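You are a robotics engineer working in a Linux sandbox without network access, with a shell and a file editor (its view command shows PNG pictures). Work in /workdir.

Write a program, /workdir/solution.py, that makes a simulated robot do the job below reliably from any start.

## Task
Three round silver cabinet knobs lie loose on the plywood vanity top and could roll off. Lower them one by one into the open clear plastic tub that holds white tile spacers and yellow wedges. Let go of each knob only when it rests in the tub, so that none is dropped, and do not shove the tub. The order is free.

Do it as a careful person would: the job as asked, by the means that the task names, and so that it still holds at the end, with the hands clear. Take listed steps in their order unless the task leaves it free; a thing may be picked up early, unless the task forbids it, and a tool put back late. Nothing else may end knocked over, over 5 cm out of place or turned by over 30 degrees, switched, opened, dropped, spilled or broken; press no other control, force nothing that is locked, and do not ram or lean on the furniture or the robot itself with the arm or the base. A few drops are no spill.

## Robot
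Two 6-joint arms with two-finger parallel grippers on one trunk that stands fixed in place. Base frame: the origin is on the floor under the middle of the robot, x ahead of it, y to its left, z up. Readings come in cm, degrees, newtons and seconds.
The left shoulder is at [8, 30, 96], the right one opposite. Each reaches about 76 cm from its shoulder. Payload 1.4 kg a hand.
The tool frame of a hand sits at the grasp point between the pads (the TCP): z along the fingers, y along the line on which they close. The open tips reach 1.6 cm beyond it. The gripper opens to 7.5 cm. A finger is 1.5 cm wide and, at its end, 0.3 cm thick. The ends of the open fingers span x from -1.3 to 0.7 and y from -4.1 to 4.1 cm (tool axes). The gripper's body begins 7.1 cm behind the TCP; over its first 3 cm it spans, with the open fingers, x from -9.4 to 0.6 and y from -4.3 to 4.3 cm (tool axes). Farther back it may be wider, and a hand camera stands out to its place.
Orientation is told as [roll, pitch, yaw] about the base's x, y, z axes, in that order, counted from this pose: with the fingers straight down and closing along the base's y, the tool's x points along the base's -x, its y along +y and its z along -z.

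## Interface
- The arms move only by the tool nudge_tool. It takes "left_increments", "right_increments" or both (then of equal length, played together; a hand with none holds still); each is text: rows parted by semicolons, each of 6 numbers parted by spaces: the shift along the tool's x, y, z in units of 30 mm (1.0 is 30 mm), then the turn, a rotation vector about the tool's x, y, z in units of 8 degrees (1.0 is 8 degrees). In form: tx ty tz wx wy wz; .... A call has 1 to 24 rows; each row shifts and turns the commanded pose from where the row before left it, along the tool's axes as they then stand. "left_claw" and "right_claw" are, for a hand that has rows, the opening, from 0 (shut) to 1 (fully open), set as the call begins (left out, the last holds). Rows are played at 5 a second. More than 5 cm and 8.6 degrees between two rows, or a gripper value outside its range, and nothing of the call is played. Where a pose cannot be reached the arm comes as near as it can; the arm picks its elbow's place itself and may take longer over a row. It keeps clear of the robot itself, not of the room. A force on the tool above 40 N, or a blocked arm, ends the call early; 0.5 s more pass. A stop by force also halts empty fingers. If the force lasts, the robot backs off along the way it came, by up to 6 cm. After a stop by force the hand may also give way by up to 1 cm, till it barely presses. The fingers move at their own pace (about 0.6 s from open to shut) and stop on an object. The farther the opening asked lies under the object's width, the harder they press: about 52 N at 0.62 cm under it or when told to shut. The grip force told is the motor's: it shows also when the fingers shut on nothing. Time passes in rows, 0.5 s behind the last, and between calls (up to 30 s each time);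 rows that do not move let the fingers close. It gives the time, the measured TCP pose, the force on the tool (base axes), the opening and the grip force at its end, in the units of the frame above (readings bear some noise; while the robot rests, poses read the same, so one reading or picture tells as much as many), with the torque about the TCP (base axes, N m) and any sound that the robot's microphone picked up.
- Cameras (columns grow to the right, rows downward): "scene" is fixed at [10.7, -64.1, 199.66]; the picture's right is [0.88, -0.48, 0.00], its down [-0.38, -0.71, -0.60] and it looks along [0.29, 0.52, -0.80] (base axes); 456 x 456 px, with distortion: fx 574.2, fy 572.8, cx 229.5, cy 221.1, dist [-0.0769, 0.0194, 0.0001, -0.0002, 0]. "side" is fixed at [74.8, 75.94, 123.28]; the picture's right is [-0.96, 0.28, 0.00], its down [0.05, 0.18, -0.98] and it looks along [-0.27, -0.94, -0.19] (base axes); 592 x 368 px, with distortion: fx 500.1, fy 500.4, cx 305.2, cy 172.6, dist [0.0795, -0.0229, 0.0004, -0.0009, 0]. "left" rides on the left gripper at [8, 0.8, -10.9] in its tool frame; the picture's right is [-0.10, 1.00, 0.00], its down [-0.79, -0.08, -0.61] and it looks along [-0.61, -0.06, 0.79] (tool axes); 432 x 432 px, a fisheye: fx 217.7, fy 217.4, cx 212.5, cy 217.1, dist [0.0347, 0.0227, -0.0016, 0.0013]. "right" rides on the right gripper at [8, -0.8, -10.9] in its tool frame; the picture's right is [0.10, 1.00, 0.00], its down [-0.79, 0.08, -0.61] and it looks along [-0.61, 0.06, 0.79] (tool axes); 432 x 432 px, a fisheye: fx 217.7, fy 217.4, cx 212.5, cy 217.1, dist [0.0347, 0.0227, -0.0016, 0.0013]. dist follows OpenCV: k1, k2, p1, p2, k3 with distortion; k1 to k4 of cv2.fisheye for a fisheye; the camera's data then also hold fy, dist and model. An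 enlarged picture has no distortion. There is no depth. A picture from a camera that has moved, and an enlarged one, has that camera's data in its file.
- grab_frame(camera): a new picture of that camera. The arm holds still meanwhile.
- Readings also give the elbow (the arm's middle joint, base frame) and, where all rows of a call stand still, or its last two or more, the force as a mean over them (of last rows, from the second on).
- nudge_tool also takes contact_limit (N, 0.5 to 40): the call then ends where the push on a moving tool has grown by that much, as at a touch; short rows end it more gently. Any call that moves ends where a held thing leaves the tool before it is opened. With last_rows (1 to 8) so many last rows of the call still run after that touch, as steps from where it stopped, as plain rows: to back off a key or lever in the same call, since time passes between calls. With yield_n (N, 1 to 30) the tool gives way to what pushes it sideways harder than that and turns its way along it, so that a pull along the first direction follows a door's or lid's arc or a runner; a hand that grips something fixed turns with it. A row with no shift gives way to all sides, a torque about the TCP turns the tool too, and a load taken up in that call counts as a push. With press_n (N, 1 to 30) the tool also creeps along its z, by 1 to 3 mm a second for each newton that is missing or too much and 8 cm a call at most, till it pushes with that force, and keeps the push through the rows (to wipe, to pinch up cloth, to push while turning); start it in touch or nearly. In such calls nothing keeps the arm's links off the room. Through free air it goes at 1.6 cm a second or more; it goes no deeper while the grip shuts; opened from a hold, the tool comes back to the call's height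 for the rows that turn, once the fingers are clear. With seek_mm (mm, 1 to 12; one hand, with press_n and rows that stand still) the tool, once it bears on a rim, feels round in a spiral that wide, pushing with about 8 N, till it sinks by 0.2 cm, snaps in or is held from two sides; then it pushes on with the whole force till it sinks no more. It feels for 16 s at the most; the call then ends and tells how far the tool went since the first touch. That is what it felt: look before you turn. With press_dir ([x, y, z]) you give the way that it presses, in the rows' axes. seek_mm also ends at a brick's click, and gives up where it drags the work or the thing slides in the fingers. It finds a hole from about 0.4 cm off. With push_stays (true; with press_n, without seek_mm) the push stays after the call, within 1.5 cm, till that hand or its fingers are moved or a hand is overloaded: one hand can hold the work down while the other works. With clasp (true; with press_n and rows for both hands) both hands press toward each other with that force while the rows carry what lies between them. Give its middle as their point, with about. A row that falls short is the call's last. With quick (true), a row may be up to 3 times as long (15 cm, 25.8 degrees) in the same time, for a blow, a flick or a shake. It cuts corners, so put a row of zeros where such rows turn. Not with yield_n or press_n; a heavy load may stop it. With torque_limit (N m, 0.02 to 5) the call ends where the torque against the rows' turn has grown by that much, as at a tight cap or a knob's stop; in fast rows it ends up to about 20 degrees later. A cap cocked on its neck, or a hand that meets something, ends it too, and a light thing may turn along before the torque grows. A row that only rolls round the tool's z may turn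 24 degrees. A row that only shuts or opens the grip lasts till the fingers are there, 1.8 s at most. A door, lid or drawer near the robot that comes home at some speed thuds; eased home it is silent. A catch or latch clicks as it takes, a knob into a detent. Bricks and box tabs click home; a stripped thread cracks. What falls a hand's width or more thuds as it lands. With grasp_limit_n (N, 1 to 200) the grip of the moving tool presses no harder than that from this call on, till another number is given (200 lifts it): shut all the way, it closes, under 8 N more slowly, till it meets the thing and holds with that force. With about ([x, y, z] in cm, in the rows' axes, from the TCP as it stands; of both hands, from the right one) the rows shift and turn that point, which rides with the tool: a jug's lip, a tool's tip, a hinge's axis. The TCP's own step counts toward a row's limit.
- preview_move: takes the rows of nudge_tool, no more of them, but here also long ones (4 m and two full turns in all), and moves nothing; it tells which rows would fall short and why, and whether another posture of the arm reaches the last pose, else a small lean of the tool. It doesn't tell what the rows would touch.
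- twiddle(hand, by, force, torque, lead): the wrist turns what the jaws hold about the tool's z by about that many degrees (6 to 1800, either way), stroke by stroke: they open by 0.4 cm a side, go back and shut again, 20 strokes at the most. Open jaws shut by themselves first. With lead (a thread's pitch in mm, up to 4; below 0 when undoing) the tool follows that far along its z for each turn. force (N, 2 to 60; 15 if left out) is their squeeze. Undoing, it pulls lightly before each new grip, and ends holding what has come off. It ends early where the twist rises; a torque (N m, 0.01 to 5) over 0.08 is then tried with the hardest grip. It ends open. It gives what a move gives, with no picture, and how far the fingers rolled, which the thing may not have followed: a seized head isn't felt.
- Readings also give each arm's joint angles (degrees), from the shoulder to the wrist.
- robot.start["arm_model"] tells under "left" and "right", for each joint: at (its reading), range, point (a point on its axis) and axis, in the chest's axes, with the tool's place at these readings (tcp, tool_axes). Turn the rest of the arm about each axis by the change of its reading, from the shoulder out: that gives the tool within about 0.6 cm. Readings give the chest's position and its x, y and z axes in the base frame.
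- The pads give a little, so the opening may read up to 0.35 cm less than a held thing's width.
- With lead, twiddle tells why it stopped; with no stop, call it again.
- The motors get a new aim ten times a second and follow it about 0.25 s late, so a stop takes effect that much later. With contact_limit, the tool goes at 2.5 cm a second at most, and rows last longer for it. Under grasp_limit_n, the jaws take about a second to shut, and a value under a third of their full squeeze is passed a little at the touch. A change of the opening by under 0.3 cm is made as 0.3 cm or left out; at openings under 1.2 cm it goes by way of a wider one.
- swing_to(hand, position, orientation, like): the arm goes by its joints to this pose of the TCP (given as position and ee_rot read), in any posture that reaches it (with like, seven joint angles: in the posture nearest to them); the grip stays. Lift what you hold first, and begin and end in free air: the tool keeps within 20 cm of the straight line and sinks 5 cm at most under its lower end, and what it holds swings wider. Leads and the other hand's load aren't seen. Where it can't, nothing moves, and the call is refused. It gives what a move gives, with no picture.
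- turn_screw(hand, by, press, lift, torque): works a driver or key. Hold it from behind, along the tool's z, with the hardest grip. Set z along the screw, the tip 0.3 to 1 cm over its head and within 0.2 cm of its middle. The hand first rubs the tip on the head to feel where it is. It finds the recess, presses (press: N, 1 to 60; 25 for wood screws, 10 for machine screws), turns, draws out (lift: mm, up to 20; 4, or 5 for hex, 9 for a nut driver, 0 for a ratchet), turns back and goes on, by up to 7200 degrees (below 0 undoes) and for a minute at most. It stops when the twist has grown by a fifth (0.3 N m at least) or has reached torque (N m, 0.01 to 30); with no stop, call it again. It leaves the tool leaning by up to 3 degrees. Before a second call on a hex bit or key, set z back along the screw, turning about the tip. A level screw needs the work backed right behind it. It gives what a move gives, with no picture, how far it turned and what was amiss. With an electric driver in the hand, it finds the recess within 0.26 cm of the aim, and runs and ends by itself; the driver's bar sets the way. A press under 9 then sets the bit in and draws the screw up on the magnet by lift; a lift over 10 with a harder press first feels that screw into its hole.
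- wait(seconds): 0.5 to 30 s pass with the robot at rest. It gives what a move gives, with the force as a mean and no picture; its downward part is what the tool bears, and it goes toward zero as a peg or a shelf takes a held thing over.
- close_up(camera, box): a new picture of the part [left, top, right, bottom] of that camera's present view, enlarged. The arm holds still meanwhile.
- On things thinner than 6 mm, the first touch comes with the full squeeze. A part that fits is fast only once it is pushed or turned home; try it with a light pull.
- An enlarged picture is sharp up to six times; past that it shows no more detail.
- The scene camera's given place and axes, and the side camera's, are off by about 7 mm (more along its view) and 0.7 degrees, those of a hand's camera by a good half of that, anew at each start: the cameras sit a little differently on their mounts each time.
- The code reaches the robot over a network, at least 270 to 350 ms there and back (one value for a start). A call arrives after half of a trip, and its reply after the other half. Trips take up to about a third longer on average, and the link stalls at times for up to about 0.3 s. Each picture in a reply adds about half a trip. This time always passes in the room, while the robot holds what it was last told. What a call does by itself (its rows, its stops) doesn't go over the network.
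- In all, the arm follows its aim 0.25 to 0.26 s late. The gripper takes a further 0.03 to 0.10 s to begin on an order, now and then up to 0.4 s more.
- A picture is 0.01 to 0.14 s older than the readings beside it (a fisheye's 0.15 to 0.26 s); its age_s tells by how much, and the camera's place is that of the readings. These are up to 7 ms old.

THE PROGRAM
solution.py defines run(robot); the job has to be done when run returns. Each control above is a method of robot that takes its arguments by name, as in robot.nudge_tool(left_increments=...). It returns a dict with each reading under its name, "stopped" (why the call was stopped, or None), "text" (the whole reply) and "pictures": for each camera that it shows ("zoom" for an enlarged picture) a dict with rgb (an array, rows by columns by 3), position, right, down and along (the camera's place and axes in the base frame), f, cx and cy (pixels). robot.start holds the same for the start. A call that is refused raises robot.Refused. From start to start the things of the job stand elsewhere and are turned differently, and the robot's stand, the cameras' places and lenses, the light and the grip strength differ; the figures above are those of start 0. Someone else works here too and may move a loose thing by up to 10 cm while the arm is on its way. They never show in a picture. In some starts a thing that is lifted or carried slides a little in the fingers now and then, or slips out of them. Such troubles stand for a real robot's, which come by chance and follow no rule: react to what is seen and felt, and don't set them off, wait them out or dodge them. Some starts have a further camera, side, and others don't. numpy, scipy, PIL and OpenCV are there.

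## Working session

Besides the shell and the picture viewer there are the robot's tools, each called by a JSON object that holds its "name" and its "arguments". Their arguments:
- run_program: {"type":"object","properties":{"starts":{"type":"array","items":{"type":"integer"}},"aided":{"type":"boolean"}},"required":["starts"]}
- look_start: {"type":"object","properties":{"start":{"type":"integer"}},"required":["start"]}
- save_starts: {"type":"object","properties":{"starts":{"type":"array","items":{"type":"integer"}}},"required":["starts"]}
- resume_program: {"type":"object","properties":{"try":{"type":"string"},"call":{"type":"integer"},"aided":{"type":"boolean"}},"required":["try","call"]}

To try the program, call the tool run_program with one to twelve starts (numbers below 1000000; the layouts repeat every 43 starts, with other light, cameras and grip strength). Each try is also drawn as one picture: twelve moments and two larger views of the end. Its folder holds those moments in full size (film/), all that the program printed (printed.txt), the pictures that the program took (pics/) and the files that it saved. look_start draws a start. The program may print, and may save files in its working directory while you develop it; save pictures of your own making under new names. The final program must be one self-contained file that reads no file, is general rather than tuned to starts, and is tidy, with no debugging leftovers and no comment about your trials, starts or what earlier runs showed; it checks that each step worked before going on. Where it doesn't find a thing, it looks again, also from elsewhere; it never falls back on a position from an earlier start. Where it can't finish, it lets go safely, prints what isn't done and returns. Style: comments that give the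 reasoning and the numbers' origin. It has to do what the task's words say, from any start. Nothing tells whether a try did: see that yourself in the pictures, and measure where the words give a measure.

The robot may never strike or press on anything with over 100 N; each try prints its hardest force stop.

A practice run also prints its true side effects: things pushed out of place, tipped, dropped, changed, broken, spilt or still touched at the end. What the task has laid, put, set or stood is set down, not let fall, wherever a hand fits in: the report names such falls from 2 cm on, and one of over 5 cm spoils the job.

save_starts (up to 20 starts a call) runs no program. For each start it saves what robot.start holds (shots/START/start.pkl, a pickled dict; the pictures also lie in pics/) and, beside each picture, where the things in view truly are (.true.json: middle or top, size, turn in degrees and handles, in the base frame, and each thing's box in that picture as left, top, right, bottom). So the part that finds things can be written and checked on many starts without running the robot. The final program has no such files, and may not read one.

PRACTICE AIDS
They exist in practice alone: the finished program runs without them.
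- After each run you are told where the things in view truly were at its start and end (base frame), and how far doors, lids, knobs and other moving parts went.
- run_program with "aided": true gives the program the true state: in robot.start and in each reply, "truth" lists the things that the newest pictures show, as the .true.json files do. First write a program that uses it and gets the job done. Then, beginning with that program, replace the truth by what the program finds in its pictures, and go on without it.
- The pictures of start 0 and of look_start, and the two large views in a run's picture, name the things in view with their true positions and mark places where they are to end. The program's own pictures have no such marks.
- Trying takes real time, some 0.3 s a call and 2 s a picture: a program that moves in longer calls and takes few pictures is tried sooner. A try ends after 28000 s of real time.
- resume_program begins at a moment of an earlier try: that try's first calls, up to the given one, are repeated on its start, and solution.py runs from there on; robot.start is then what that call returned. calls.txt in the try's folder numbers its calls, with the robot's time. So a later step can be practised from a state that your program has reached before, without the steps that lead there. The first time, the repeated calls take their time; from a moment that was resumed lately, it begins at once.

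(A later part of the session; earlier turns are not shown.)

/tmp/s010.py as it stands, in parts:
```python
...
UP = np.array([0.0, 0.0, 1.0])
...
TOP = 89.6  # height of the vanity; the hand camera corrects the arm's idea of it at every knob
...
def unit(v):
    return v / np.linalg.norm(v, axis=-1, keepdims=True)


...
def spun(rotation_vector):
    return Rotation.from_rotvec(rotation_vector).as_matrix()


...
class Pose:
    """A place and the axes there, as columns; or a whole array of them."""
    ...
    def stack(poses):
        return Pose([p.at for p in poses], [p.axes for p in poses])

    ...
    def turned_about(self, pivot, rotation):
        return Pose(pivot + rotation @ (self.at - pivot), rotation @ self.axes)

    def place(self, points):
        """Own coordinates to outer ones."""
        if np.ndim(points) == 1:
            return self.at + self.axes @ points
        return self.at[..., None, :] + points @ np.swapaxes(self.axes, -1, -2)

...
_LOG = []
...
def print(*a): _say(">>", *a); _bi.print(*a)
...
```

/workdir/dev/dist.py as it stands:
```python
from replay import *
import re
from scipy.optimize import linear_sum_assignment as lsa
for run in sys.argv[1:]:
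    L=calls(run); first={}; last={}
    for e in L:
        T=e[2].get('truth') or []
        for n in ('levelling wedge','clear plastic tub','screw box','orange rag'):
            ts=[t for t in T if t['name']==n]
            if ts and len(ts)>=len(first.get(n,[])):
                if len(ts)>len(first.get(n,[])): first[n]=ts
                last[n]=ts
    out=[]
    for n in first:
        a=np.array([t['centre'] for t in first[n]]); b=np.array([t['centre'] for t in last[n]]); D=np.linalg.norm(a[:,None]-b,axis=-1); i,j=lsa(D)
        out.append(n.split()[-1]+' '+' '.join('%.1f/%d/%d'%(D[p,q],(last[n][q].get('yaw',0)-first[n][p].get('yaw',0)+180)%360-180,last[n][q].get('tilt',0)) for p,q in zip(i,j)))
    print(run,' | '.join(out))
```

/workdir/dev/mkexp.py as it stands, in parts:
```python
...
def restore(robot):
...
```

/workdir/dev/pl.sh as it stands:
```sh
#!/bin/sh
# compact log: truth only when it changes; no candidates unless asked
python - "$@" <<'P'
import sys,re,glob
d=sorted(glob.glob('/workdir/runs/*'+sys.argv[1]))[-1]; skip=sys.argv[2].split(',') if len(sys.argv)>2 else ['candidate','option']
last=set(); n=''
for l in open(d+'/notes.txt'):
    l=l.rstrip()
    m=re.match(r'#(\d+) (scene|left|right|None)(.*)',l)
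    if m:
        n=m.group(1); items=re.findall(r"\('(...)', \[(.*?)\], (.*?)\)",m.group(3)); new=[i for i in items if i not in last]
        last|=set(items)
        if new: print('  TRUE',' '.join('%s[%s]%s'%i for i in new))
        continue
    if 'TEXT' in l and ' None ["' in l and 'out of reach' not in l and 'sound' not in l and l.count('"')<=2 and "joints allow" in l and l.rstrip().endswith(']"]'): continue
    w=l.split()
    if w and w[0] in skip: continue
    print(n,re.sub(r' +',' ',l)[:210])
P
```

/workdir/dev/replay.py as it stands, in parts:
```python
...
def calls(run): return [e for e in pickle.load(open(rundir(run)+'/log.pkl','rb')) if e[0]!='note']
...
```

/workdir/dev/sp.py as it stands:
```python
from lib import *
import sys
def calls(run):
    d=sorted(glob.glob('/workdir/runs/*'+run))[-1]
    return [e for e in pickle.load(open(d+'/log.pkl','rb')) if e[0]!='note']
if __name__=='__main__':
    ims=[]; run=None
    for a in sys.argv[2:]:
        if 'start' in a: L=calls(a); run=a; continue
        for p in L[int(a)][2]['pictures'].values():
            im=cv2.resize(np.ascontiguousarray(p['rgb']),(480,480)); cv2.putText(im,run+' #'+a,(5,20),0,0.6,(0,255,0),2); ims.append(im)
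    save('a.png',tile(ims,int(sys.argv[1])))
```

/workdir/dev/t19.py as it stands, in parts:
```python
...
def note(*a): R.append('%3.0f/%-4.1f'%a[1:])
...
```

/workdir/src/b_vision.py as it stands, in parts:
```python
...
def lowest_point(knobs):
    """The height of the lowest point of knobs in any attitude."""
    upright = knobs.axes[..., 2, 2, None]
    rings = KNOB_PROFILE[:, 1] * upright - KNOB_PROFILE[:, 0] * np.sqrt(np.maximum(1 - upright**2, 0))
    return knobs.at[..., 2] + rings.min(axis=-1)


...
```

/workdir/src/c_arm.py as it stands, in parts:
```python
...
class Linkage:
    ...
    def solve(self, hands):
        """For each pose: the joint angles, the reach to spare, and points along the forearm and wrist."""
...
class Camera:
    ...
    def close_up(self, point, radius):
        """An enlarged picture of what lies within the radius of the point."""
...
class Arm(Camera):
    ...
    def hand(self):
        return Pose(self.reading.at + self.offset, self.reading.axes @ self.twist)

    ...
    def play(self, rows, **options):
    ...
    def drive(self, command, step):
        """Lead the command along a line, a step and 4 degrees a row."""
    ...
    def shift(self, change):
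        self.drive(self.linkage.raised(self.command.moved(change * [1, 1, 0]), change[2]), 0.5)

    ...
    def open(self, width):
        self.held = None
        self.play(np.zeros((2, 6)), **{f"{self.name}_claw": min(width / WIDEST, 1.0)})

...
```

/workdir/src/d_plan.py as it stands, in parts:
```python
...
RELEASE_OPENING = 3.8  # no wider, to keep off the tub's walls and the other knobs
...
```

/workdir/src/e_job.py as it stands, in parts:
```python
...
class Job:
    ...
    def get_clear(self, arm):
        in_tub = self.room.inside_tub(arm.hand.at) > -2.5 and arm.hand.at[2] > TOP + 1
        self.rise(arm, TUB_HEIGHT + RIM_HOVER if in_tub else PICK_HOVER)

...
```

{"name": "run_program", "arguments": {"starts": [0,3,5,16], "aided": true}}

```text
start 0: the program ran to its end; ended at 297 s after 213 calls; force stops 0; side effects: deck spacer tipped; wedge tipped; picture: runs/018_start0/film.png
truly, at the start (base frame, cm): cabinet knob middle [54.1, 18.9, 90.8], turned 76.0 degrees; clear plastic tub middle [66.5, 4.9, 93.5], turned -94.0 degrees; cabinet knob middle [46.7, -11.1, 90.8], turned -66.0 degrees; cabinet knob middle [52.0, -1.1, 90.8], turned 30.0 degrees; construction screw middle [50.9, -19.5, 90.4], turned -88.0 degrees; construction screw middle [50.9, -19.5, 91.2], turned 92.0 degrees; construction screw middle [50.9, -19.5, 92.0], turned -88.0 degrees; construction screw middle [52.0, -20.1, 90.4], turned 92.0 degrees; construction screw middle [50.9, -19.5, 92.8], turned 91.0 degrees; construction screw middle [52.0, -20.1, 91.2], turned -88.0 degrees; construction screw middle [52.0, -20.1, 92.0], turned 92.0 degrees; construction screw middle [50.9, -19.5, 93.6], turned -88.0 degrees; construction screw middle [52.0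, -20.1, 92.8], turned -88.0 degrees; construction screw middle [52.0, -20.1, 93.6], turned 91.0 degrees; construction screw middle [53.0, -19.4, 90.4], turned -89.0 degrees; construction screw middle [53.0, -19.4, 91.2], turned 92.0 degrees
truly, at the end (base frame, cm): cabinet knob middle [64.7, 5.7, 91.5], turned 80.0 degrees; clear plastic tub middle [66.4, 5.1, 93.5], turned -93.0 degrees; cabinet knob middle [68.4, 0.7, 93.0], turned -45.0 degrees; cabinet knob middle [65.2, 8.0, 91.6], turned 89.0 degrees
truly, parts that move: screw box lid turns from 0 (shut) to 168 (open) degrees: -0 at the start, -0 to -0 on the way, -0 at the end
Setback: the knob may have been moved.
3 of 3 knobs were set down in the tub.

start 3: the program ran to its end; ended at 267 s after 197 calls; force stops 0; side effects: none; picture: runs/018_start3/film.png
truly, at the start (base frame, cm): cabinet knob middle [55.8, 34.2, 90.8], turned 157.0 degrees; clear plastic tub middle [59.2, 7.9, 93.5], turned 57.0 degrees; cabinet knob middle [42.8, 0.5, 90.8], turned 61.0 degrees; cabinet knob middle [43.0, 9.7, 90.8], turned 39.0 degrees; construction screw middle [45.9, -14.5, 90.4], turned -88.0 degrees; construction screw middle [45.9, -14.5, 91.2], turned 92.0 degrees; construction screw middle [45.9, -14.5, 92.0], turned -88.0 degrees; construction screw middle [45.9, -14.5, 92.8], turned 91.0 degrees; construction screw middle [47.0, -15.1, 90.4], turned 92.0 degrees; construction screw middle [47.0, -15.1, 91.2], turned -88.0 degrees; construction screw middle [45.9, -14.5, 93.6], turned -88.0 degrees; construction screw middle [47.0, -15.1, 92.0], turned 92.0 degrees; construction screw middle [47.0, -15.1, 92.8], turned -88.0 degrees; construction screw middle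 [47.0, -15.1, 93.6], turned 91.0 degrees; bit holder middle [48.6, -16.5, 94.7], turned -88.0 degrees; construction screw middle [48.0, -14.4, 93.6], turned -89.0 degrees
truly, at the end (base frame, cm): cabinet knob middle [58.0, 8.2, 93.7], turned 116.0 degrees; clear plastic tub middle [59.2, 7.9, 93.5], turned 57.0 degrees; cabinet knob middle [60.0, 5.4, 93.8], turned 50.0 degrees; cabinet knob middle [63.5, 9.8, 93.1], turned 7.0 degrees; construction screw middle [45.9, -14.5, 93.6], turned -88.0 degrees; construction screw middle [45.9, -14.5, 92.8], turned 91.0 degrees; bit holder middle [48.6, -16.5, 94.7], turned -88.0 degrees; construction screw middle [45.9, -14.5, 92.0], turned -88.0 degrees; construction screw middle [47.0, -15.1, 93.6], turned 91.0 degrees; construction screw middle [47.0, -15.1, 92.8], turned -88.0 degrees; construction screw middle [45.9, -14.5, 91.2], turned 92.0 degrees; construction screw middle [47.0, -15.1, 92.0], turned 92.0 degrees; construction screw middle [45.9, -14.5, 90.4], turned -88.0 degrees; construction screw middle [47.0, -15.1, 91.2], turned -88.0 degrees; construction screw middle [47.0, -15.1, 90.4], turned 92.0 degrees; screw box middle [48.5, -14.7, 98.0], turned -88.0 degrees
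truly, parts that move: screw box lid turns from 0 (shut) to 168 (open) degrees: -0 at the start, -0 to -0 on the way, -0 at the end; left chest top drawer slides from 0 (shut) to 412 (open) mm: 0 at the start, 0 to 0 on the way, 0 at the end
3 of 3 knobs were set down in the tub.

start 5: the program ran to its end; ended at 359 s after 244 calls; force stops 0; side effects: none; picture: runs/018_start5/film.png
truly, at the start (base frame, cm): cabinet knob middle [41.7, 18.3, 90.8], turned 120.0 degrees; clear plastic tub middle [61.0, 1.3, 93.5], turned 163.0 degrees; cabinet knob middle [47.6, -1.6, 90.8], turned 155.0 degrees; cabinet knob middle [45.5, 24.5, 90.8], turned 164.0 degrees; construction screw middle [45.9, -14.5, 90.4], turned -88.0 degrees; construction screw middle [45.9, -14.5, 91.2], turned 92.0 degrees; construction screw middle [45.9, -14.5, 92.0], turned -88.0 degrees; construction screw middle [45.9, -14.5, 92.8], turned 91.0 degrees; construction screw middle [47.0, -15.1, 90.4], turned 92.0 degrees; construction screw middle [47.0, -15.1, 91.2], turned -88.0 degrees; construction screw middle [45.9, -14.5, 93.6], turned -88.0 degrees; construction screw middle [47.0, -15.1, 92.0], turned 92.0 degrees; construction screw middle [47.0, -15.1, 92.8], turned -88.0 degrees; construction screw middle [47.0, -15.1, 93.6], turned 91.0 degrees; bit holder middle [48.6, -16.5, 94.7], turned -88.0 degrees; construction screw middle [48.0, -14.4, 90.4], turned -89.0 degrees
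truly, at the end (base frame, cm): cabinet knob middle [61.9, -3.7, 93.6], turned 80.0 degrees; clear plastic tub middle [60.6, 1.6, 93.5], turned 162.0 degrees; cabinet knob middle [59.1, 2.5, 93.8], turned -127.0 degrees; cabinet knob middle [62.9, 1.2, 93.3], turned 140.0 degrees
truly, parts that move: screw box lid turns from 0 (shut) to 168 (open) degrees: -0 at the start, -0 to -0 on the way, -0 at the end; left chest top drawer slides from 0 (shut) to 412 (open) mm: 0 at the start, 0 to 0 on the way, 0 at the end
Setback: the knob is not where it was.
Setback: the right arm has no clear way.
3 of 3 knobs were set down in the tub.

start 16: the program ran to its end; ended at 332 s after 257 calls; force stops 0; side effects: none; picture: runs/018_start16/film.png
truly, at the start (base frame, cm): cabinet knob middle [51.5, 21.1, 90.8], turned -64.0 degrees; clear plastic tub middle [66.0, -7.1, 93.5], turned -15.0 degrees; cabinet knob middle [49.4, -13.9, 90.8], turned 79.0 degrees; cabinet knob middle [53.7, -5.7, 90.8], turned 66.0 degrees; construction screw middle [50.9, -24.5, 90.4], turned -88.0 degrees; construction screw middle [50.9, -24.5, 91.2], turned 92.0 degrees; construction screw middle [50.9, -24.5, 92.0], turned -88.0 degrees; construction screw middle [50.9, -24.5, 92.8], turned 91.0 degrees; construction screw middle [50.9, -24.5, 93.6], turned -88.0 degrees; construction screw middle [52.0, -25.1, 90.4], turned 92.0 degrees; construction screw middle [52.0, -25.1, 91.2], turned -88.0 degrees; construction screw middle [52.0, -25.1, 92.0], turned 92.0 degrees; construction screw middle [52.0, -25.1, 92.8], turned -88.0 degrees; construction screw middle [52.0, -25.1, 93.6], turned 91.0 degrees; construction screw middle [53.0, -24.4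, 91.2], turned 92.0 degrees; construction screw middle [53.0, -24.4, 92.0], turned -88.0 degrees
truly, at the end (base frame, cm): cabinet knob middle [70.8, -3.5, 94.0], turned -102.0 degrees; clear plastic tub middle [66.1, -7.1, 93.5], turned -15.0 degrees; cabinet knob middle [67.4, -8.4, 93.6], turned 133.0 degrees; cabinet knob middle [67.8, -11.1, 93.6], turned 42.0 degrees; construction screw middle [50.9, -24.5, 93.6], turned -88.0 degrees; construction screw middle [50.9, -24.5, 92.8], turned 91.0 degrees; construction screw middle [50.9, -24.5, 92.0], turned -88.0 degrees; construction screw middle [50.9, -24.5, 91.2], turned 92.0 degrees; construction screw middle [50.9, -24.5, 90.4], turned -88.0 degrees; construction screw middle [52.0, -25.1, 93.6], turned 91.0 degrees; construction screw middle [52.0, -25.1, 92.8], turned -88.0 degrees; construction screw middle [52.0, -25.1, 92.0], turned 92.0 degrees; construction screw middle [52.0, -25.1, 91.2], turned -88.0 degrees; bit holder middle [53.6, -26.5, 94.7], turned -88.0 degrees; construction screw middle [52.0, -25.1, 90.4], turned 92.0 degrees; construction screw middle [53.0, -24.4, 93.6], turned -89.0 degrees
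truly, parts that move: left chest top drawer slides from 0 (shut) to 412 (open) mm: 0 at the start, 0 to 0 on the way, 0 at the end; screw box lid turns from 0 (shut) to 168 (open) degrees: -0 at the start, -0 to -0 on the way, -0 at the end
3 of 3 knobs were set down in the tub.
```

```bash
cd /workdir/dev; python dist.py 018_start0 018_start3 018_start5 018_start16; ./pl.sh 018_start0 candidate,via,ways,mount,sight,learnt,look,box,task,rim,shut,pick | cut -c1-170
```

```text
018_start0 tub 0.2/1/0 | box 0.0/0/0 | wedge 1.4/1/10 0.8/1/1 1.0/1/10 0.1/0/0 0.7/-1/1
018_start3 tub 0.0/0/0 | box 0.0/0/0 | wedge 0.2/2/0 0.0/1/0 0.0/0/0 0.1/1/0 0.0/0/0 | rag 0.0/0/0
018_start5 tub 0.5/-1/0 | box 0.0/0/0 | wedge 0.4/-3/0 0.1/0/0 0.1/-1/0 0.5/0/0 0.0/0/0 | rag 0.0/0/0
018_start16 tub 0.1/0/0 | wedge 1.2/5/0 0.1/0/0 0.2/3/0 0.0/1/0 0.6/-2/19 | rag 0.0/0/0 | box 0.0/0/0
  TRUE cab[54.1, 18.9, 90.8]0 cle[66.5, 4.9, 93.5]-94.0 cab[46.7, -11.1, 90.8]0 cab[52.0, -1.1, 90.8]0
11  tub scene <[67.01 2.93 89.6 ] yaw-94 ax[ 0. -0.]> 0.53
19 >> Setback: the knob may have been moved.
24  tub scene <[67.01 2.93 89.6 ] yaw-94 ax[ 0. -0.]> 0.52
24  stayed 79.25 0.00
  TRUE cab[54.2, 19.0, 91.9]1
46  held [-0.25 0.01 -0.1 ] 0.31 0.40 3.02
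46  drop [ 0. -0. 2.9] <[67.04 2.92 92.92] h-4 t52.0> <[ 66.95 2.97 100.82] h-6 t58.5> 0.67
  TRUE cab[58.0, 5.9, 102.2]19
50  tub sight <[67.79 2.87 89.04] yaw-96 ax[ 1. -0.7]> 0.60 <[67.01 2.93 89.6 ] yaw-94 ax[ 0. -0.]> <[ 58.97 3.93 101.08] h-6 t58.3> 1.50
51  held [-0.27 -0.01 -0.06] 0.27 0.36 3.02
51  drop [-0.75 -0. 2.8 ] <[67.07 3.68 92.83] h-4 t52.0> <[ 66.98 3.73 100.83] h-6 t58.6> 0.51
  TRUE cab[66.6, 5.2, 101.9]19
53  tub sight <[66.66 3.51 89.8 ] yaw-95 ax[-0.1 -0.5]> 0.62 <[67.01 2.93 89.6 ] yaw-96 ax[ 0. -0.]> <[ 66.75 3.72 101.31] h-6 t59.0> 0.90
53  drop [ 0. -0. 2.9] <[67. 2.94 92.93] h-4 t52.0> <[ 66.9 2.99 100.83] h-6 t58.5> 0.57
  TRUE cab[66.7, 5.2, 98.7]15
56  tub sight <[66.83 2.7 89.64] yaw-95 ax[ 0.2 -0. ]> 0.62 <[67.01 2.93 89.6 ] yaw-95 ax[ 0. -0.]> <[67.02 3. 97.92] h-5 t55.6> 0.00
  TRUE cab[66.5, 4.9, 96.4]13
59  tub sight <[66.98 2.89 89.63] yaw-95 ax[0.2 0.1]> 0.59 <[67.01 2.93 89.6 ] yaw-95 ax[ 0. -0.]> <[66.85 2.95 95.51] h-5 t53.9> 0.00
60  held [-0.26 -0. -0.07] 0.14 0.41 3.02
60  lower [66.86 2.98 95.48] [ 0.24 -0.28 0.18] 2.52
60  lower [66.84 2.99 94.76] [ 0.24 -0.28 0.06] 1.81
60  lower [66.89 2.97 94.57] [ 0.17 -0.25 -0.34] 1.62
60  lower [66.86 2.97 93.94] [ 0.18 -0.25 -0.26] 1.00
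60  lower [66.8 3.04 93.23] [ 0.23 -0.31 0.12] 0.31
60  lower [66.84 3.01 93.21] [ 0.17 -0.27 -0.17] 0.29
60  lower [66.93 2.96 93.02] [ 0.07 -0.21 -0.29] 0.10
60  lower [67.07 2.87 93.01] [-0.09 -0.11 -0.59] 0.09
60  lower [67.24 2.74 92.89] [-0.29 0.02 -0.78] -0.04
60  lower [67.41 2.7 92.82] [-0.48 0.08 -1.03] -0.12
60  lower [67.36 2.68 92.76] [-0.44 0.1 -1.27] -0.18
60  lower [67.39 2.69 92.81] [-0.5 0.1 -1.63] -0.13
60  lower [67.42 2.69 92.76] [-0.55 0.11 -1.89] -0.18
60  lower [67.63 2.59 92.78] [-0.79 0.23 -2.22] -0.16
60  stalled [67.74 2.62 92.67] [-0.93 0.22 -2.42] -0.28
  TRUE cab[65.2, 5.6, 91.7]38
77  stowed <[67.93 2.6 92.53] yaw12 ax[-13.2 1.5]> <[67.65 2. 95.34] h-107 t0.2> 0.06
84  tub scene <[67.91 4.19 89.6 ] yaw-95 ax[ 0. -0.]> 0.19
84  stayed 58.44 0.00
  TRUE cab[46.9, -11.0, 91.8]1
113  held [-0.29 -0. -0.1 ] 0.04 0.31 2.81
113  drop [3. 3.2 3.23] <[69.99 -0.38 93.32] h-24 t58.0> <[ 69.88 -0.33 100.9 ] h-24 t64.3> -0.35
  TRUE cab[61.6, 4.9, 102.0]24
117  tub sight <[66.65 3.29 89.38] yaw-95 ax[-2.1 -1. ]> 0.40 <[67.01 2.93 89.6 ] yaw-95 ax[ 0. -0.]> <[ 62.56 3.04 100.73] h-24 t63.6> 1.50
118  held [-0.28 0. -0.11] 0.41 0.33 2.81
118  drop [3. 3.2 3.23] <[69.98 -0.36 93.27] h-24 t55.0> <[ 69.88 -0.31 100.84] h-24 t61.3> -0.27
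  TRUE cab[68.3, 2.0, 102.1]23
120  tub sight <[68.32 2.91 89.6 ] yaw-95 ax[ 0.3 -1. ]> 0.36 <[67.01 2.93 89.6 ] yaw-95 ax[ 0. -0.]> <[ 69.75 -0.16 101.33] h-24 t61.6> 0.73
120  drop [3. 3.2 3.23] <[70.06 -0.39 93.38] h-24 t61.0> <[ 69.94 -0.33 100.96] h-24 t67.3> -1.01
  TRUE cab[69.6, 1.5, 101.1]27
123  tub sight <[66.92 3.15 89.69] yaw-95 ax[-0.5 -0.9]> 0.29 <[67.01 2.93 89.6 ] yaw-95 ax[ 0. -0.]> <[ 69.82 -0.39 100.41] h-24 t66.2> 0.17
123  drop [3. 3.2 3.23] <[70.01 -0.39 93.33] h-24 t58.0> <[ 69.9 -0.33 100.9 ] h-24 t64.3> -0.36
  TRUE cab[69.6, 1.7, 98.9]23
126  tub sight <[67.09 2.95 89.54] yaw-95 ax[-0. 0.]> 0.28 <[67.01 2.93 89.6 ] yaw-95 ax[ 0. -0.]> <[69.94 -0.23 98.12] h-24 t61.9> 0.00
  TRUE cab[69.7, 1.7, 97.0]21
128  tub sight <[66.97 2.93 89.68] yaw-95 ax[-0. -0.4]> 0.24 <[67.01 2.93 89.6 ] yaw-95 ax[ 0. -0.]> <[69.89 -0.35 96.24] h-24 t60.2> 0.00
129  held [-0.27 0. -0.12] 0.13 0.34 2.81
129  lower [69.89 -0.35 96.22] [ 0.18 -0.15 -0.25] 2.85
129  lower [69.97 -0.32 94.41] [ 0.08 -0.17 0.62] 1.07
129  lower [69.91 -0.4 94.19] [ 0.14 -0.09 0.48] 0.85
129  lower [70. -0.35 94.06] [ 0.03 -0.13 0.3 ] 0.72
129  lower [69.9 -0.32 94. ] [ 0.12 -0.16 0.05] 0.67
129  lower [69.86 -0.32 93.07] [ 0.15 -0.15 0.67] -0.25
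129  lower [69.91 -0.3 93.24] [ 0.1 -0.17 0.19] -0.08
129  lower [69.89 -0.36 93.19] [ 0.1 -0.1 -0.07] -0.12
129  lower [69.91 -0.41 93. ] [ 0.06 -0.05 -0.19] -0.31
129  stalled [70.05 -0.45 92.95] [-0.1 0. -0.45] -0.36
  TRUE cab[65.1, 5.7, 91.7]39 cab[69.5, 1.1, 93.1]9
141  stowed <[70.21 -0.51 92.86] yaw24 ax[-15.5 7. ]> <[69.47 -0.89 92.15] yaw0 ax[ 0.5 -5.8]> 0.51
149  tub scene <[68.03 4.34 89.6 ] yaw-95 ax[ 0. -0.]> 0.20
149  stayed 56.00 0.00
  TRUE cab[51.9, -0.8, 90.9]0
172  held [-0.26 -0. -0.13] 0.58 0.37 2.83
172  drop [-3. 2.4 3.23] <[69.81 5.75 93.36] h16 t61.0> <[ 69.7 5.82 100.92] h14 t65.8> 0.13
  TRUE cab[60.4, 5.9, 101.7]23
176  tub sight <[66.54 3.1 89.27] yaw-95 ax[-0.3 -0.1]> 0.35 <[67.01 2.93 89.6 ] yaw-95 ax[ 0. -0.]> <[ 61.63 4.16 100.5 ] h14 t64.6> 1.50
177  held [-0.26 -0.01 -0.12] 0.13 0.33 2.81
177  drop [-3. 2.4 3.23] <[69.77 5.74 93.3 ] h16 t58.0> <[ 69.66 5.8 100.86] h13 t62.8> 0.21
  TRUE cab[67.7, 7.5, 102.1]21
179  tub sight <[66.53 2.92 90.29] yaw-96 ax[-1.3 0.3]> 0.36 <[67.01 2.93 89.6 ] yaw-95 ax[ 0. -0.]> <[ 69.54 5.8 101.29] h14 t62.6> 0.77
179  drop [-3. 2.4 3.23] <[69.79 5.71 93.3 ] h16 t58.0> <[ 69.68 5.77 100.86] h13 t62.8> 0.23
  TRUE cab[67.2, 7.7, 99.4]20
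182  tub sight <[67.31 2.87 89.35] yaw-96 ax[0.3 0.5]> 0.37 <[67.01 2.93 89.6 ] yaw-96 ax[ 0. -0.]> <[69.61 5.84 97.93] h15 t60.1> 0.00
  TRUE cab[67.7, 7.5, 98.7]19
184  tub sight <[66.98 2.98 89.57] yaw-96 ax[0.6 0.3]> 0.39 <[67.01 2.93 89.6 ] yaw-96 ax[ 0. -0.]> <[69.72 5.66 97.38] h15 t60.3> 0.00
185  held [-0.25 -0.01 -0.14] 0.24 0.38 2.81
185  lower [69.69 5.58 97.44] [ 0.02 -0.04 0.15] 4.09
185  lower [69.75 5.66 96.87] [-0.03 -0.12 -0.27] 3.52
185  lower [69.69 5.71 95.67] [ 0.03 -0.17 -0.07] 2.34
185  lower [69.63 5.62 95.07] [ 0.08 -0.08 -0.25] 1.75
185  lower [69.65 5.62 94.68] [ 0.04 -0.07 -0.45] 1.37
185  lower [69.65 5.63 94.39] [ 0.02 -0.07 -0.61] 1.08
185  lower [69.6 5.72 93.7 ] [ 0.06 -0.15 -0.29] 0.40
185  lower [69.54 5.7 93.07] [ 0.11 -0.12 0.03] -0.22
185  lower [69.59 5.71 93.09] [ 0.04 -0.12 -0.29] -0.21
185  lower [69.62 5.78 92.8 ] [ 0. -0.19 -0.32] -0.49
185  lower [69.59 5.73 92.57] [ 0.02 -0.13 -0.39] -0.72
185  lower [69.58 5.64 92.48] [ 0. -0.03 -0.61] -0.81
185  lower [69.68 5.62 92.38] [-0.11 -0. -0.82] -0.91
185  lower [69.78 5.54 92.35] [-0.24 0.08 -1.11] -0.94
185  lower [69.82 5.62 92.35] [-0.31 0.02 -1.41] -0.94
185  lower [69.96 5.56 92.28] [-0.46 0.09 -1.65] -1.02
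185  lower [70.19 5.5 92.27] [-0.72 0.17 -1.95] -1.04
185  stalled [70.26 5.4 92.35] [-0.82 0.28 -2.34] -0.97
  TRUE cab[64.7, 5.7, 91.5]14 cle[66.4, 5.1, 93.5]-93.0 cab[68.4, 0.7, 93.0]7 cab[65.2, 8.0, 91.6]87
205  stowed <[70.38 5.43 92.25] yaw53 ax[-15.5 -5.4]> <[70.73 6.28 93.19] h-160 t0.9> 0.16
212  tub scene <[66.53 2.51 89.6 ] yaw180 ax[0. 0.]> 0.25
212  stayed 56.56 0.00
213 >> 3 of 3 knobs were set down in the tub.
```

```bash
cd /workdir/dev; cat > t20.py <<'E'
from replay import *
import json
pts=[];W=[]
def add(T):
    tb=[t for t in T if 'tub' in t['name']]
    if not tb: return
    tb=tb[0]; a=np.radians(tb['yaw']); R=np.array([[np.cos(a),np.sin(a)],[-np.sin(a),np.cos(a)]])
    for t in T:
        if t['name'] in('tile spacer','levelling wedge') or 'spacer' in t['name']:
            p=R@(np.array(t['centre'][:2])-tb['centre'][:2])
            if abs(p).max()<9: (pts if 'spacer' in t['name'] else W).append((*p,t['centre'][2],(t.get('yaw',0)-tb['yaw']+180)%360-180,*t['size']))
for run in '010_start1 010_start4 015_start2 015_start6 015_start13 015_start19 018_start0 018_start3 018_start5 018_start16'.split():
    for n,kw,r in calls(run):
        if kw.get('left_claw',0)==0.5066666666666666 or kw.get('right_claw',0)==0.5066666666666666: break
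        T=r.get('truth') or []
        ks=[t for t in T if 'knob' in t['name'] and 92.5<t['centre'][2]<95 and False]
        add(T)
for P in (np.array(pts),np.array(W)):
    cl=[]
    for p in P:
        for c in cl:
            if np.hypot(*(c[0][:2]-p[:2]))<0.6 and abs(c[0][2]-p[2])<0.2: c.append(p); break
        else: cl.append([p])
    for c in sorted(cl,key=lambda c:(-round(c[0][2],1),round(c[0][1]/1.5),c[0][0])): print(len(c),np.median(c,axis=0),np.std(c,axis=0)[[0,1,3]])
E
python t20.py
```

```text
6 [ 4.56  2.27 91.3  10.5   2.8   2.8   0.5 ] [0.04 0.14 1.15]
1 [-4.18  2.41 91.3  10.    2.8   2.8   0.5 ] [0. 0. 0.]
282 [-4.47 -4.7  91.2  -8.    2.8   2.8   0.5 ] [0.03 0.04 0.41]
210 [-1.49 -4.7  91.2   4.    2.8   2.8   0.5 ] [0.02 0.02 0.  ]
116 [ 1.47 -4.7  91.2   5.    2.8   2.8   0.5 ] [0.04 0.02 0.49]
55 [ 4.4  -4.82 91.2   3.    2.8   2.8   0.5 ] [0.03 0.02 0.  ]
378 [-4.5  -1.63 91.2  -5.    2.8   2.8   0.5 ] [0.03 0.05 0.55]
93 [-1.53 -1.58 91.2  -7.    2.8   2.8   0.5 ] [0.03 0.05 0.49]
85 [ 1.51 -1.57 91.2  -3.    2.8   2.8   0.5 ] [0.03 0.03 0.38]
184 [ 4.38 -1.6  91.2   0.    2.8   2.8   0.5 ] [0.03 0.05 0.44]
6 [ 4.57 -0.98 91.2  -3.5   2.8   2.8   0.5 ] [0.04 0.1  0.75]
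401 [-4.4   1.62 91.2  12.    2.8   2.8   0.5 ] [0.03 0.03 0.1 ]
65 [-1.42  1.57 91.2   1.    2.8   2.8   0.5 ] [0.04 0.01 0.35]
100 [ 1.5   1.51 91.2   1.    2.8   2.8   0.5 ] [0.02 0.01 0.35]
190 [ 4.44  1.51 91.2   8.    2.8   2.8   0.5 ] [0.03 0.05 0.41]
216 [-4.38  4.68 91.2   0.    2.8   2.8   0.5 ] [0.01 0.05 0.  ]
72 [-1.44  4.78 91.2   2.    2.8   2.8   0.5 ] [0.03 0.02 0.45]
14 [ 1.48  4.78 91.2   7.    2.8   2.8   0.5 ] [0.03 0.13 0.48]
86 [ 4.4  4.8 91.2 12.   2.8  2.8  0.5] [0.03 0.1  0.21]
2 [ 4.61 -1.48 90.9  30.    2.8   2.8   0.5 ] [0. 0. 0.]
249 [-4.4  -4.71 90.7  25.    2.8   2.8   0.5 ] [0.04 0.02 0.43]
215 [ -1.5   -4.79  90.7  -41.     2.8    2.8    0.5 ] [0.03 0.02 0.48]
67 [ 1.46 -4.68 90.7  14.    2.8   2.8   0.5 ] [0.04 0.02 0.47]
21 [  4.45  -4.7   90.7  -25.     2.8    2.8    0.5 ] [0.04 0.01 0.47]
369 [ -4.45  -1.5   90.7  -34.     2.8    2.8    0.5 ] [0.03 0.03 0.49]
26 [-1.45 -1.55 90.7  34.    2.8   2.8   0.5 ] [0.04 0.03 0.  ]
44 [ 1.46 -1.62 90.7  15.    2.8   2.8   0.5 ] [0.01 0.02 0.  ]
83 [ 4.43 -1.59 90.7  34.    2.8   2.8   0.5 ] [0.05 0.02 1.06]
312 [-4.4   1.62 90.7  23.    2.8   2.8   0.5 ] [0.03 0.02 0.47]
12 [-1.46  1.6  90.7  38.    2.8   2.8   0.5 ] [0.01 0.01 0.49]
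9 [ 1.5   1.48 90.7  40.    2.8   2.8   0.5 ] [0.   0.06 0.5 ]
67 [ 4.4   1.66 90.7  23.    2.8   2.8   0.5 ] [0.01 0.03 0.  ]
195 [-4.37  4.7  90.7  22.    2.8   2.8   0.5 ] [0.02 0.02 0.  ]
47 [-1.51  4.7  90.7  37.    2.8   2.8   0.5 ] [0.01 0.01 0.5 ]
17 [ 1.48  4.68 90.7  13.    2.8   2.8   0.5 ] [0.02 0.01 0.5 ]
57 [  4.5    4.71  90.7  -22.     2.8    2.8    0.5 ] [0.02 0.07 0.  ]
216 [ -4.45  -4.71  90.2  -30.     2.8    2.8    0.5 ] [0.04 0.02 0.45]
165 [ -1.49  -4.68  90.2  -19.     2.8    2.8    0.5 ] [0.02 0.03 0.46]
59 [  1.44  -4.78  90.2  -15.     2.8    2.8    0.5 ] [0.02 0.03 0.  ]
13 [  4.44  -4.64  90.2  -29.     2.8    2.8    0.5 ] [0.01 0.04 0.5 ]
315 [ -4.46  -1.51  90.2  -38.     2.8    2.8    0.5 ] [0.03 0.03 0.5 ]
3 [ -1.52  -1.65  90.2  -13.     2.8    2.8    0.5 ] [0. 0. 0.]
1 [  1.42  -1.55  90.2  -36.     2.8    2.8    0.5 ] [0. 0. 0.]
48 [  4.36  -1.6   90.2  -34.     2.8    2.8    0.5 ] [0.02 0.   0.49]
283 [ -4.4   1.6  90.2 -21.    2.8   2.8   0.5] [0.04 0.03 0.  ]
67 [ 4.4  1.6 90.2 16.   2.8  2.8  0.5] [0.01 0.05 0.17]
184 [-4.4   4.75 90.2  39.    2.8   2.8   0.5 ] [0.03 0.03 0.  ]
35 [-1.47  4.65 90.2  27.    2.8   2.8   0.5 ] [0.02 0.03 0.  ]
7 [  1.53   4.81  90.2  -38.     2.8    2.8    0.5 ] [0.01 0.01 0.  ]
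12 [ 4.38  4.74 90.2  17.    2.8   2.8   0.5 ] [0.01 0.05 0.  ]
1 [-0.36  5.11 92.5   4.    9.    1.9   1.4 ] [0. 0. 0.]
1 [  0.5   -2.25  92.4  178.     9.     1.9    1.4 ] [0. 0. 0.]
6 [  -0.3     2.79   92.4  -179.      9.      1.9     1.4 ] [  0.07   0.13 133.49]
8 [  0.41  -1.53  92.3  178.     9.     1.9    1.4 ] [0.02 0.21 0.48]
233 [-0.45 -4.82 92.2   0.    9.    1.9   1.4 ] [0.03 0.02 0.09]
274 [  0.4   -2.38  92.2  179.     9.     1.9    1.4 ] [0.03 0.02 0.49]
219 [ 0.   0.  92.2 -2.   9.   1.9  1.4] [0.06 0.05 0.44]
6 [ 0.35  0.73 92.1   0.    9.    1.9   1.4 ] [0.06 0.13 0.47]
302 [  -0.36    2.4    92.2  -180.      9.      1.9     1.4 ] [0.03 0.03 0.5 ]
246 [-0.25  4.8  92.2   1.    9.    1.9   1.4 ] [0.04 0.07 0.88]
1 [-0.28  5.49 92.2   0.    9.    1.9   1.4 ] [0. 0. 0.]
1 [ 0.42  1.23 92.1  -2.    9.    1.9   1.4 ] [0. 0. 0.]
```

```bash
cd /workdir/dev; python sp.py 3 018_start0 59 77 78 141 142 184 205 206 212
```

```text
(no output)
```

View /workdir/v/a.png

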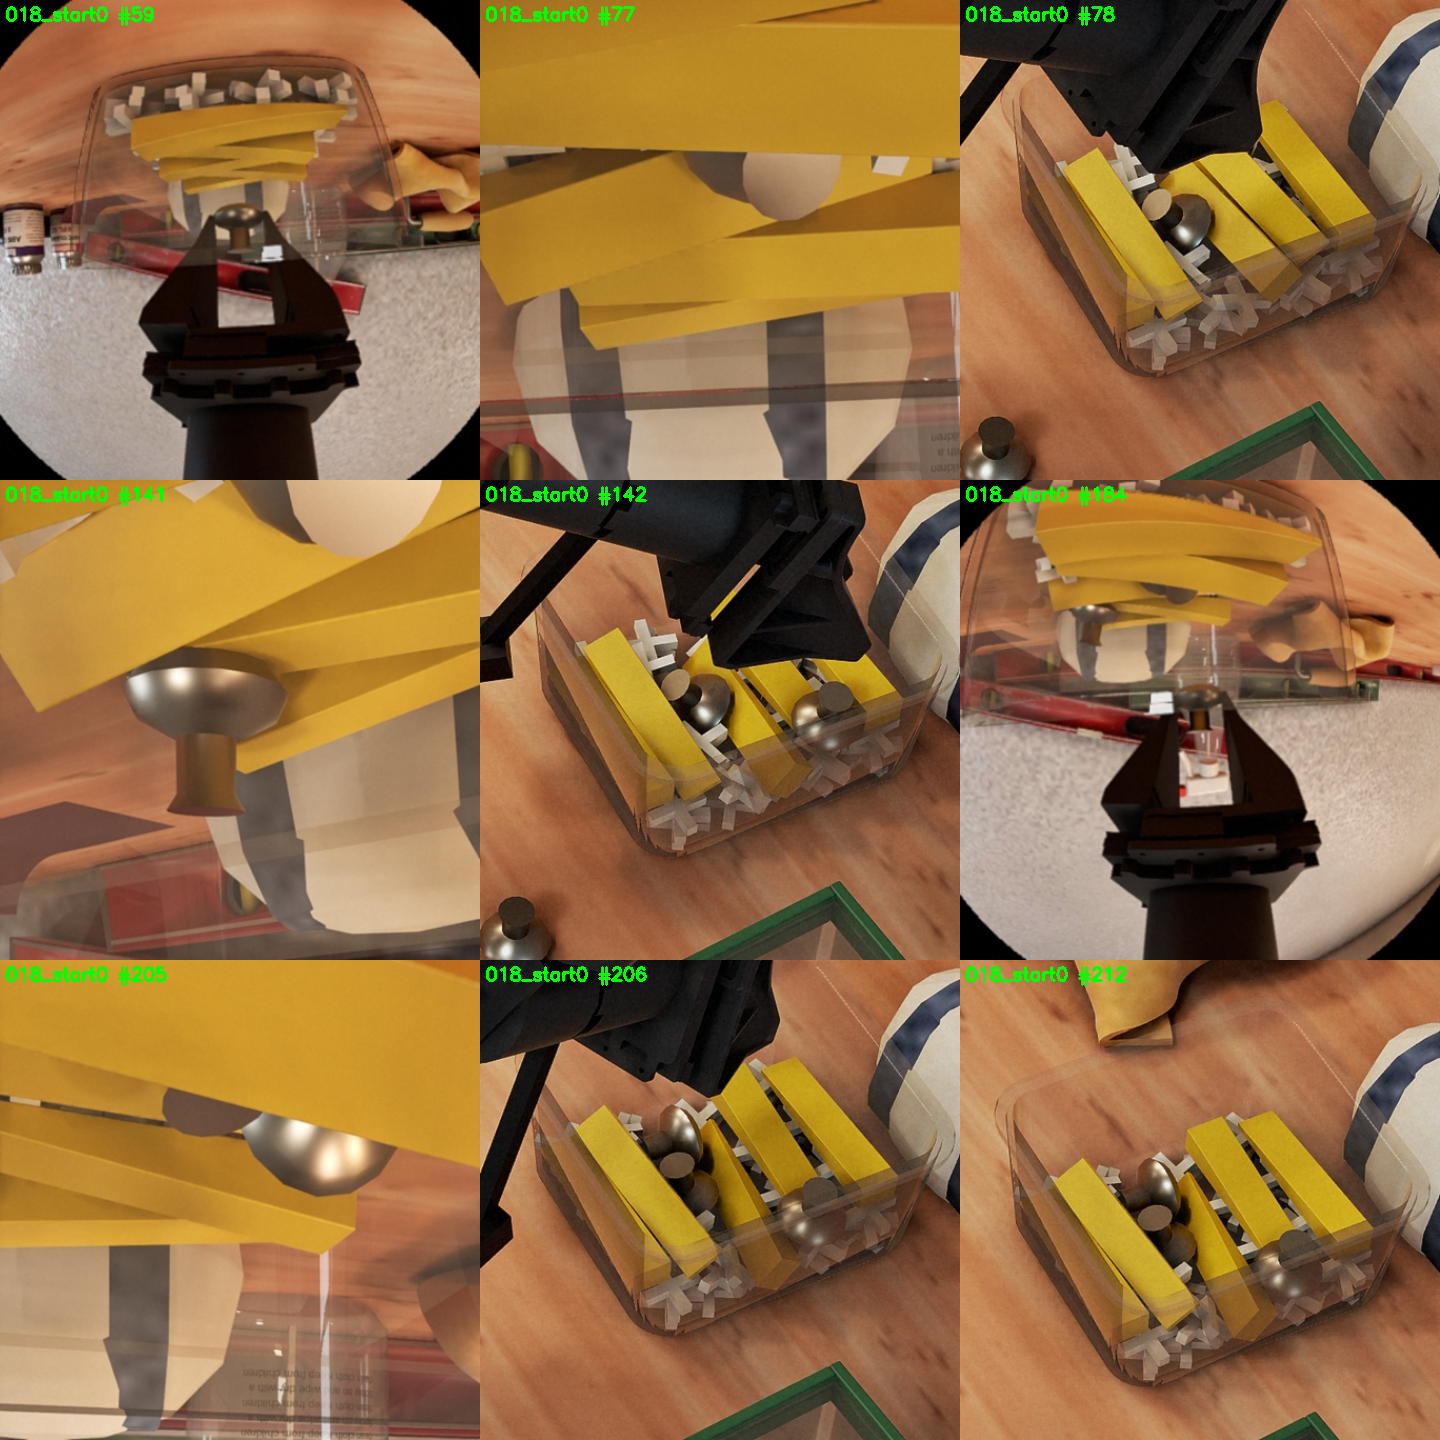

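```bash
cd /workdir/dev; cat > x3.py <<'E'

def nod(arm, dz):
    L=arm.linkage; c=arm.command
    hinge=L.solve(Pose.stack([c]))[2][0,0]
    ahead=unit((c.place(L.wrist)-L.base)*[1,1,0])
    arm.drive(c.turned_about(hinge,spun(np.cross(UP,ahead)*dz/((c.at-hinge)@ahead))),0.5)
def tell(arm,tag):
    r=[e for e in _LOG if e[0] in('nudge_tool','wait')][-1][2]
    note(tag,'hand',arm.hand.at,'lead',arm.lead,'gap %.2f'%(lowest_point(arm.hand@arm.held)-TOP-2.9 if arm.held else 0),np.array(r[arm.name+'_joint angles'])[[1,3,4]],np.array(r[arm.name+'_force']))
def wedges(job):
    job.scene.close_up(job.room.tub.at+2*UP,10); r=_LOG[-1][2]
    note('   W',[(t['centre'],t.get('tilt')) for t in r['truth'] if 'wedge' in t['name'] or ('knob' in t['name'] and t['centre'][2]>91)])
def run(robot):
    job=restore(robot); arm=job.arms[0]
    note('lengths',arm.linkage.lengths,arm.linkage.wrist,arm.linkage.solve(Pose.stack([arm.command]))[1])
    for k in range(5): arm.play(np.zeros((1,6))); tell(arm,'zero')
    for d in [-0.2]*5: nod(arm,d); tell(arm,'nod%+.1f'%d)
    for k in range(8): arm.shift(-0.3*UP); tell(arm,'sink')
    for k in range(14):
        nod(arm,0.15); tell(arm,'nod')
        if k>5 and k%2: wedges(job)
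    arm.open(RELEASE_OPENING); tell(arm,'open'); wedges(job)
    job.get_clear(arm); wedges(job)
E
python mkexp.py 018_start0 60 x3.py
```

```text
Setback: the knob may have been moved.
8784 dict_keys(['tub', 'box', 'loose', 'stowed'])
```

{"name": "resume_program", "arguments": {"try": "018_start0", "call": 60, "aided": true}}

```text
start 0: the program ran to its end; ended at 129 s after 40 calls; force stops 0; side effects: none; picture: runs/019_start0/film.png
truly, at the start (base frame, cm): cabinet knob middle [54.1, 18.9, 90.8], turned 76.0 degrees; clear plastic tub middle [66.5, 4.9, 93.5], turned -94.0 degrees; cabinet knob middle [46.7, -11.1, 90.8], turned -66.0 degrees; cabinet knob middle [52.0, -1.1, 90.8], turned 30.0 degrees; construction screw middle [50.9, -19.5, 90.4], turned -88.0 degrees; construction screw middle [50.9, -19.5, 91.2], turned 92.0 degrees; construction screw middle [50.9, -19.5, 92.0], turned -88.0 degrees; construction screw middle [52.0, -20.1, 90.4], turned 92.0 degrees; construction screw middle [50.9, -19.5, 92.8], turned 91.0 degrees; construction screw middle [52.0, -20.1, 91.2], turned -88.0 degrees; construction screw middle [52.0, -20.1, 92.0], turned 92.0 degrees; construction screw middle [50.9, -19.5, 93.6], turned -88.0 degrees; construction screw middle [52.0, -20.1, 92.8], turned -88.0 degrees; construction screw middle [52.0, -20.1, 93.6], turned 91.0 degrees; construction screw middle [53.0, -19.4, 90.4], turned -89.0 degrees; construction screw middle [53.0, -19.4, 91.2], turned 92.0 degrees
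truly, at the end (base frame, cm): cabinet knob middle [65.9, 5.2, 93.5], turned 86.0 degrees; clear plastic tub middle [66.5, 4.9, 93.5], turned -94.0 degrees; cabinet knob middle [46.7, -11.1, 90.8], turned -66.0 degrees; cabinet knob middle [52.0, -1.1, 90.8], turned 30.0 degrees; levelling wedge middle [63.5, 4.8, 92.2], turned 86.0 degrees; levelling wedge middle [66.6, 4.5, 92.2], turned -96.0 degrees; levelling wedge middle [61.6, 5.7, 92.2], turned -94.0 degrees; tile spacer middle [65.1, 6.5, 91.2], turned -101.0 degrees; tile spacer middle [64.9, 3.5, 91.2], turned -97.0 degrees; tile spacer middle [61.9, 6.7, 91.2], turned -90.0 degrees; levelling wedge middle [68.9, 5.1, 92.2], turned 87.0 degrees; tile spacer middle [65.1, 6.5, 90.7], turned -60.0 degrees; tile spacer middle [61.7, 3.7, 91.2], turned -89.0 degrees; tile spacer middle [65.3, 9.4, 91.2], turned -99.0 degrees; tile spacer middle [61.9, 6.7, 90.7], turned -136.0 degrees; tile spacer middle [61.7, 3.8, 90.7], turned -80.0 degrees
```

```bash
cd /workdir; grep -v '^#' $(ls -d runs/* | tail -1)/notes.txt | cut -c1-200
```

```text
    lengths [26.4  25.23  7.4 ] [ -5.1   -0.01 -18.23] [0.51]
    zero hand [66.88  2.97 95.55] lead [ 0.22 -0.28  0.11] gap 2.58 [58.7 33.8 36.6] [-6.3  3.2 -1.8]
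    zero hand [66.88  2.97 95.55] lead [ 0.22 -0.28  0.11] gap 2.58 [58.7 33.8 36.6] [-6.3  3.  -0.6]
    zero hand [66.88  2.96 95.55] lead [ 0.22 -0.27  0.11] gap 2.58 [58.7 33.8 36.6] [-6.4  4.1 -0.9]
    zero hand [66.88  2.96 95.56] lead [ 0.22 -0.27  0.1 ] gap 2.59 [58.7 33.8 36.6] [-5.3  3.7 -2.1]
    zero hand [66.88  2.95 95.56] lead [ 0.22 -0.26  0.1 ] gap 2.59 [58.7 33.8 36.6] [-6.1  3.  -1.2]
    nod-0.2 hand [67.27  2.79 95.71] lead [ 0.03 -0.2   0.16] gap 2.73 [61.2 28.7 38.8] [ 8.  -3.5  1.3]
    nod-0.2 hand [67.42  2.74 95.58] lead [ 0.1  -0.24  0.49] gap 2.60 [61.5 28.7 38.4] [-5.4  2.5 -1.9]
    nod-0.2 hand [67.6   2.8  95.37] lead [ 0.12 -0.4   0.9 ] gap 2.39 [61.3 29.5 37.4] [-8.6  3.9 -2.5]
    nod-0.2 hand [67.71  2.53 95.79] lead [ 0.2  -0.23  0.69] gap 2.79 [61.3 29.2 37. ] [ 0.7  0.1 -0.8]
    nod-0.2 hand [67.92  2.43 95.76] lead [ 0.19 -0.23  0.92] gap 2.74 [61.1 30.2 35.6] [ 6.4 -2.9  1.1]
    sink hand [68.02  2.4  95.8 ] lead [ 0.1  -0.19  0.57] gap 2.78 [61.1 30.2 35.3] [ 3.6 -2.   0.6]
    sink hand [68.    2.42 95.92] lead [ 0.11 -0.21  0.15] gap 2.90 [61.5 29.  36.2] [-6.9  3.7 -1.6]
    sink hand [68.03  2.37 96.  ] lead [ 0.08 -0.16 -0.23] gap 2.98 [61.4 29.2 35.8] [ 4.4 -1.8  1.5]
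    sink hand [67.98  2.4  95.28] lead [ 0.12 -0.19  0.19] gap 2.28 [61.3 30.8 34.9] [ 3.8 -2.   0.9]
    sink hand [67.99  2.41 95.19] lead [ 0.11 -0.2  -0.02] gap 2.19 [62.3 28.8 36.3] [-7.3  3.5 -1.6]
    sink hand [68.01  2.37 94.69] lead [ 0.08 -0.16  0.19] gap 1.69 [62.  30.4 35.1] [ 1.6 -0.5  0.8]
    sink hand [68.02  2.35 94.64] lead [ 0.06 -0.13 -0.07] gap 1.65 [62.6 29.2 35.9] [ 7.3 -3.3  1.9]
    sink hand [68.03  2.41 94.4 ] lead [ 0.05 -0.19 -0.13] gap 1.41 [62.6 29.7 35.5] [ 2.3 -0.3  0.3]
    nod hand [67.76  2.65 93.76] lead [ 0.16 -0.35  0.36] gap 0.79 [62.7 30.2 36.1] [-12.7   6.   -2.7]
    nod hand [67.58  2.61 93.29] lead [ 0.19 -0.24  0.69] gap 0.33 [62.6 31.2 35.8] [-10.1   5.8  -2.2]
    nod hand [67.6   2.63 93.78] lead [ 0.   -0.18  0.05] gap 0.82 [62.8 29.8 36.8] [ 7.7 -4.1  1.6]
    nod hand [67.42  2.82 93.08] lead [ 0.02 -0.29  0.6 ] gap 0.13 [62.5 31.4 36.3] [-8.4  3.9 -2.5]
    nod hand [67.2   2.77 93.37] lead [ 0.07 -0.16  0.15] gap 0.43 [62.7 30.2 37.8] [-3.7  2.3 -1.7]
    nod hand [67.03  2.84 93.11] lead [ 0.07 -0.15  0.27] gap 0.17 [62.5 30.8 37.9] [ 9.6 -4.6  2.3]
    nod hand [66.99  2.92 93.  ] lead [-0.06 -0.14  0.23] gap 0.08 [63.  29.7 38.8] [-7.6  5.4 -1.8]
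    nod hand [66.85  2.96 93.09] lead [-0.1  -0.09 -0.01] gap 0.17 [62.8 29.8 39.1] [ 6.6 -3.2  0.6]
       W [([66.5, 4.8, 93.8], 11), ([66.6, 4.8, 92.2], 0), ([64.1, 4.7, 92.2], 0), ([68.9, 5.1, 92.2], 0), ([61.7, 5.7, 92.2], 0)]
    nod hand [66.86  2.99 93.07] lead [-0.28 -0.04 -0.14] gap 0.15 [62.4 30.8 38.5] [ 6.9 -3.4  1.8]
    nod hand [66.54  3.1  93.03] lead [-0.15 -0.06 -0.25] gap 0.12 [62.9 29.3 40.5] [ 7.6 -4.1  1.8]
       W [([66.2, 4.9, 93.8], 10), ([66.6, 4.8, 92.2], 1), ([64.1, 4.7, 92.2], 2), ([68.9, 5.1, 92.2], 0), ([61.7, 5.7, 92.2], 0)]
    nod hand [66.39  3.17 92.94] lead [-0.19 -0.04 -0.31] gap 0.04 [62.4 30.2 40.3] [-8.9  4.3 -2.5]
    nod hand [66.37  3.2  92.93] lead [-0.35  0.02 -0.45] gap 0.03 [62.1 30.9 39.9] [-9.   5.  -1.7]
       W [([66.1, 5.0, 93.8], 10), ([66.6, 4.8, 92.2], 3), ([63.9, 4.7, 92.2], 0), ([68.9, 5.1, 92.2], 0), ([61.7, 5.7, 92.2], 0)]
    nod hand [66.04  3.35 92.88] lead [-0.22 -0.03 -0.55] gap -0.00 [62.1 30.5 41.3] [-6.7  3.7 -2.6]
    nod hand [66.03  3.35 92.88] lead [-0.41  0.06 -0.7 ] gap -0.00 [62.  30.6 41.2] [-1.9  1.4  0.2]
       W [([65.8, 5.2, 93.7], 9), ([63.6, 4.8, 92.2], 0), ([66.6, 4.8, 92.2], 0), ([61.7, 5.7, 92.2], 0), ([68.9, 5.1, 92.2], 0)]
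    open hand [66.08  3.38 92.91] lead [-0.45  0.04 -0.73] gap 0.00 [62.  30.6 41.1] [-1.2  0.7  0.5]
       W [([65.9, 5.2, 93.5], 7), ([63.5, 4.8, 92.2], 0), ([66.6, 4.5, 92.2], 0), ([61.6, 5.7, 92.2], 0), ([68.9, 5.1, 92.2], 0)]
       W [([65.9, 5.2, 93.5], 7), ([63.5, 4.8, 92.2], 0), ([66.6, 4.5, 92.2], 0), ([61.6, 5.7, 92.2], 0), ([68.9, 5.1, 92.2], 0)]
```

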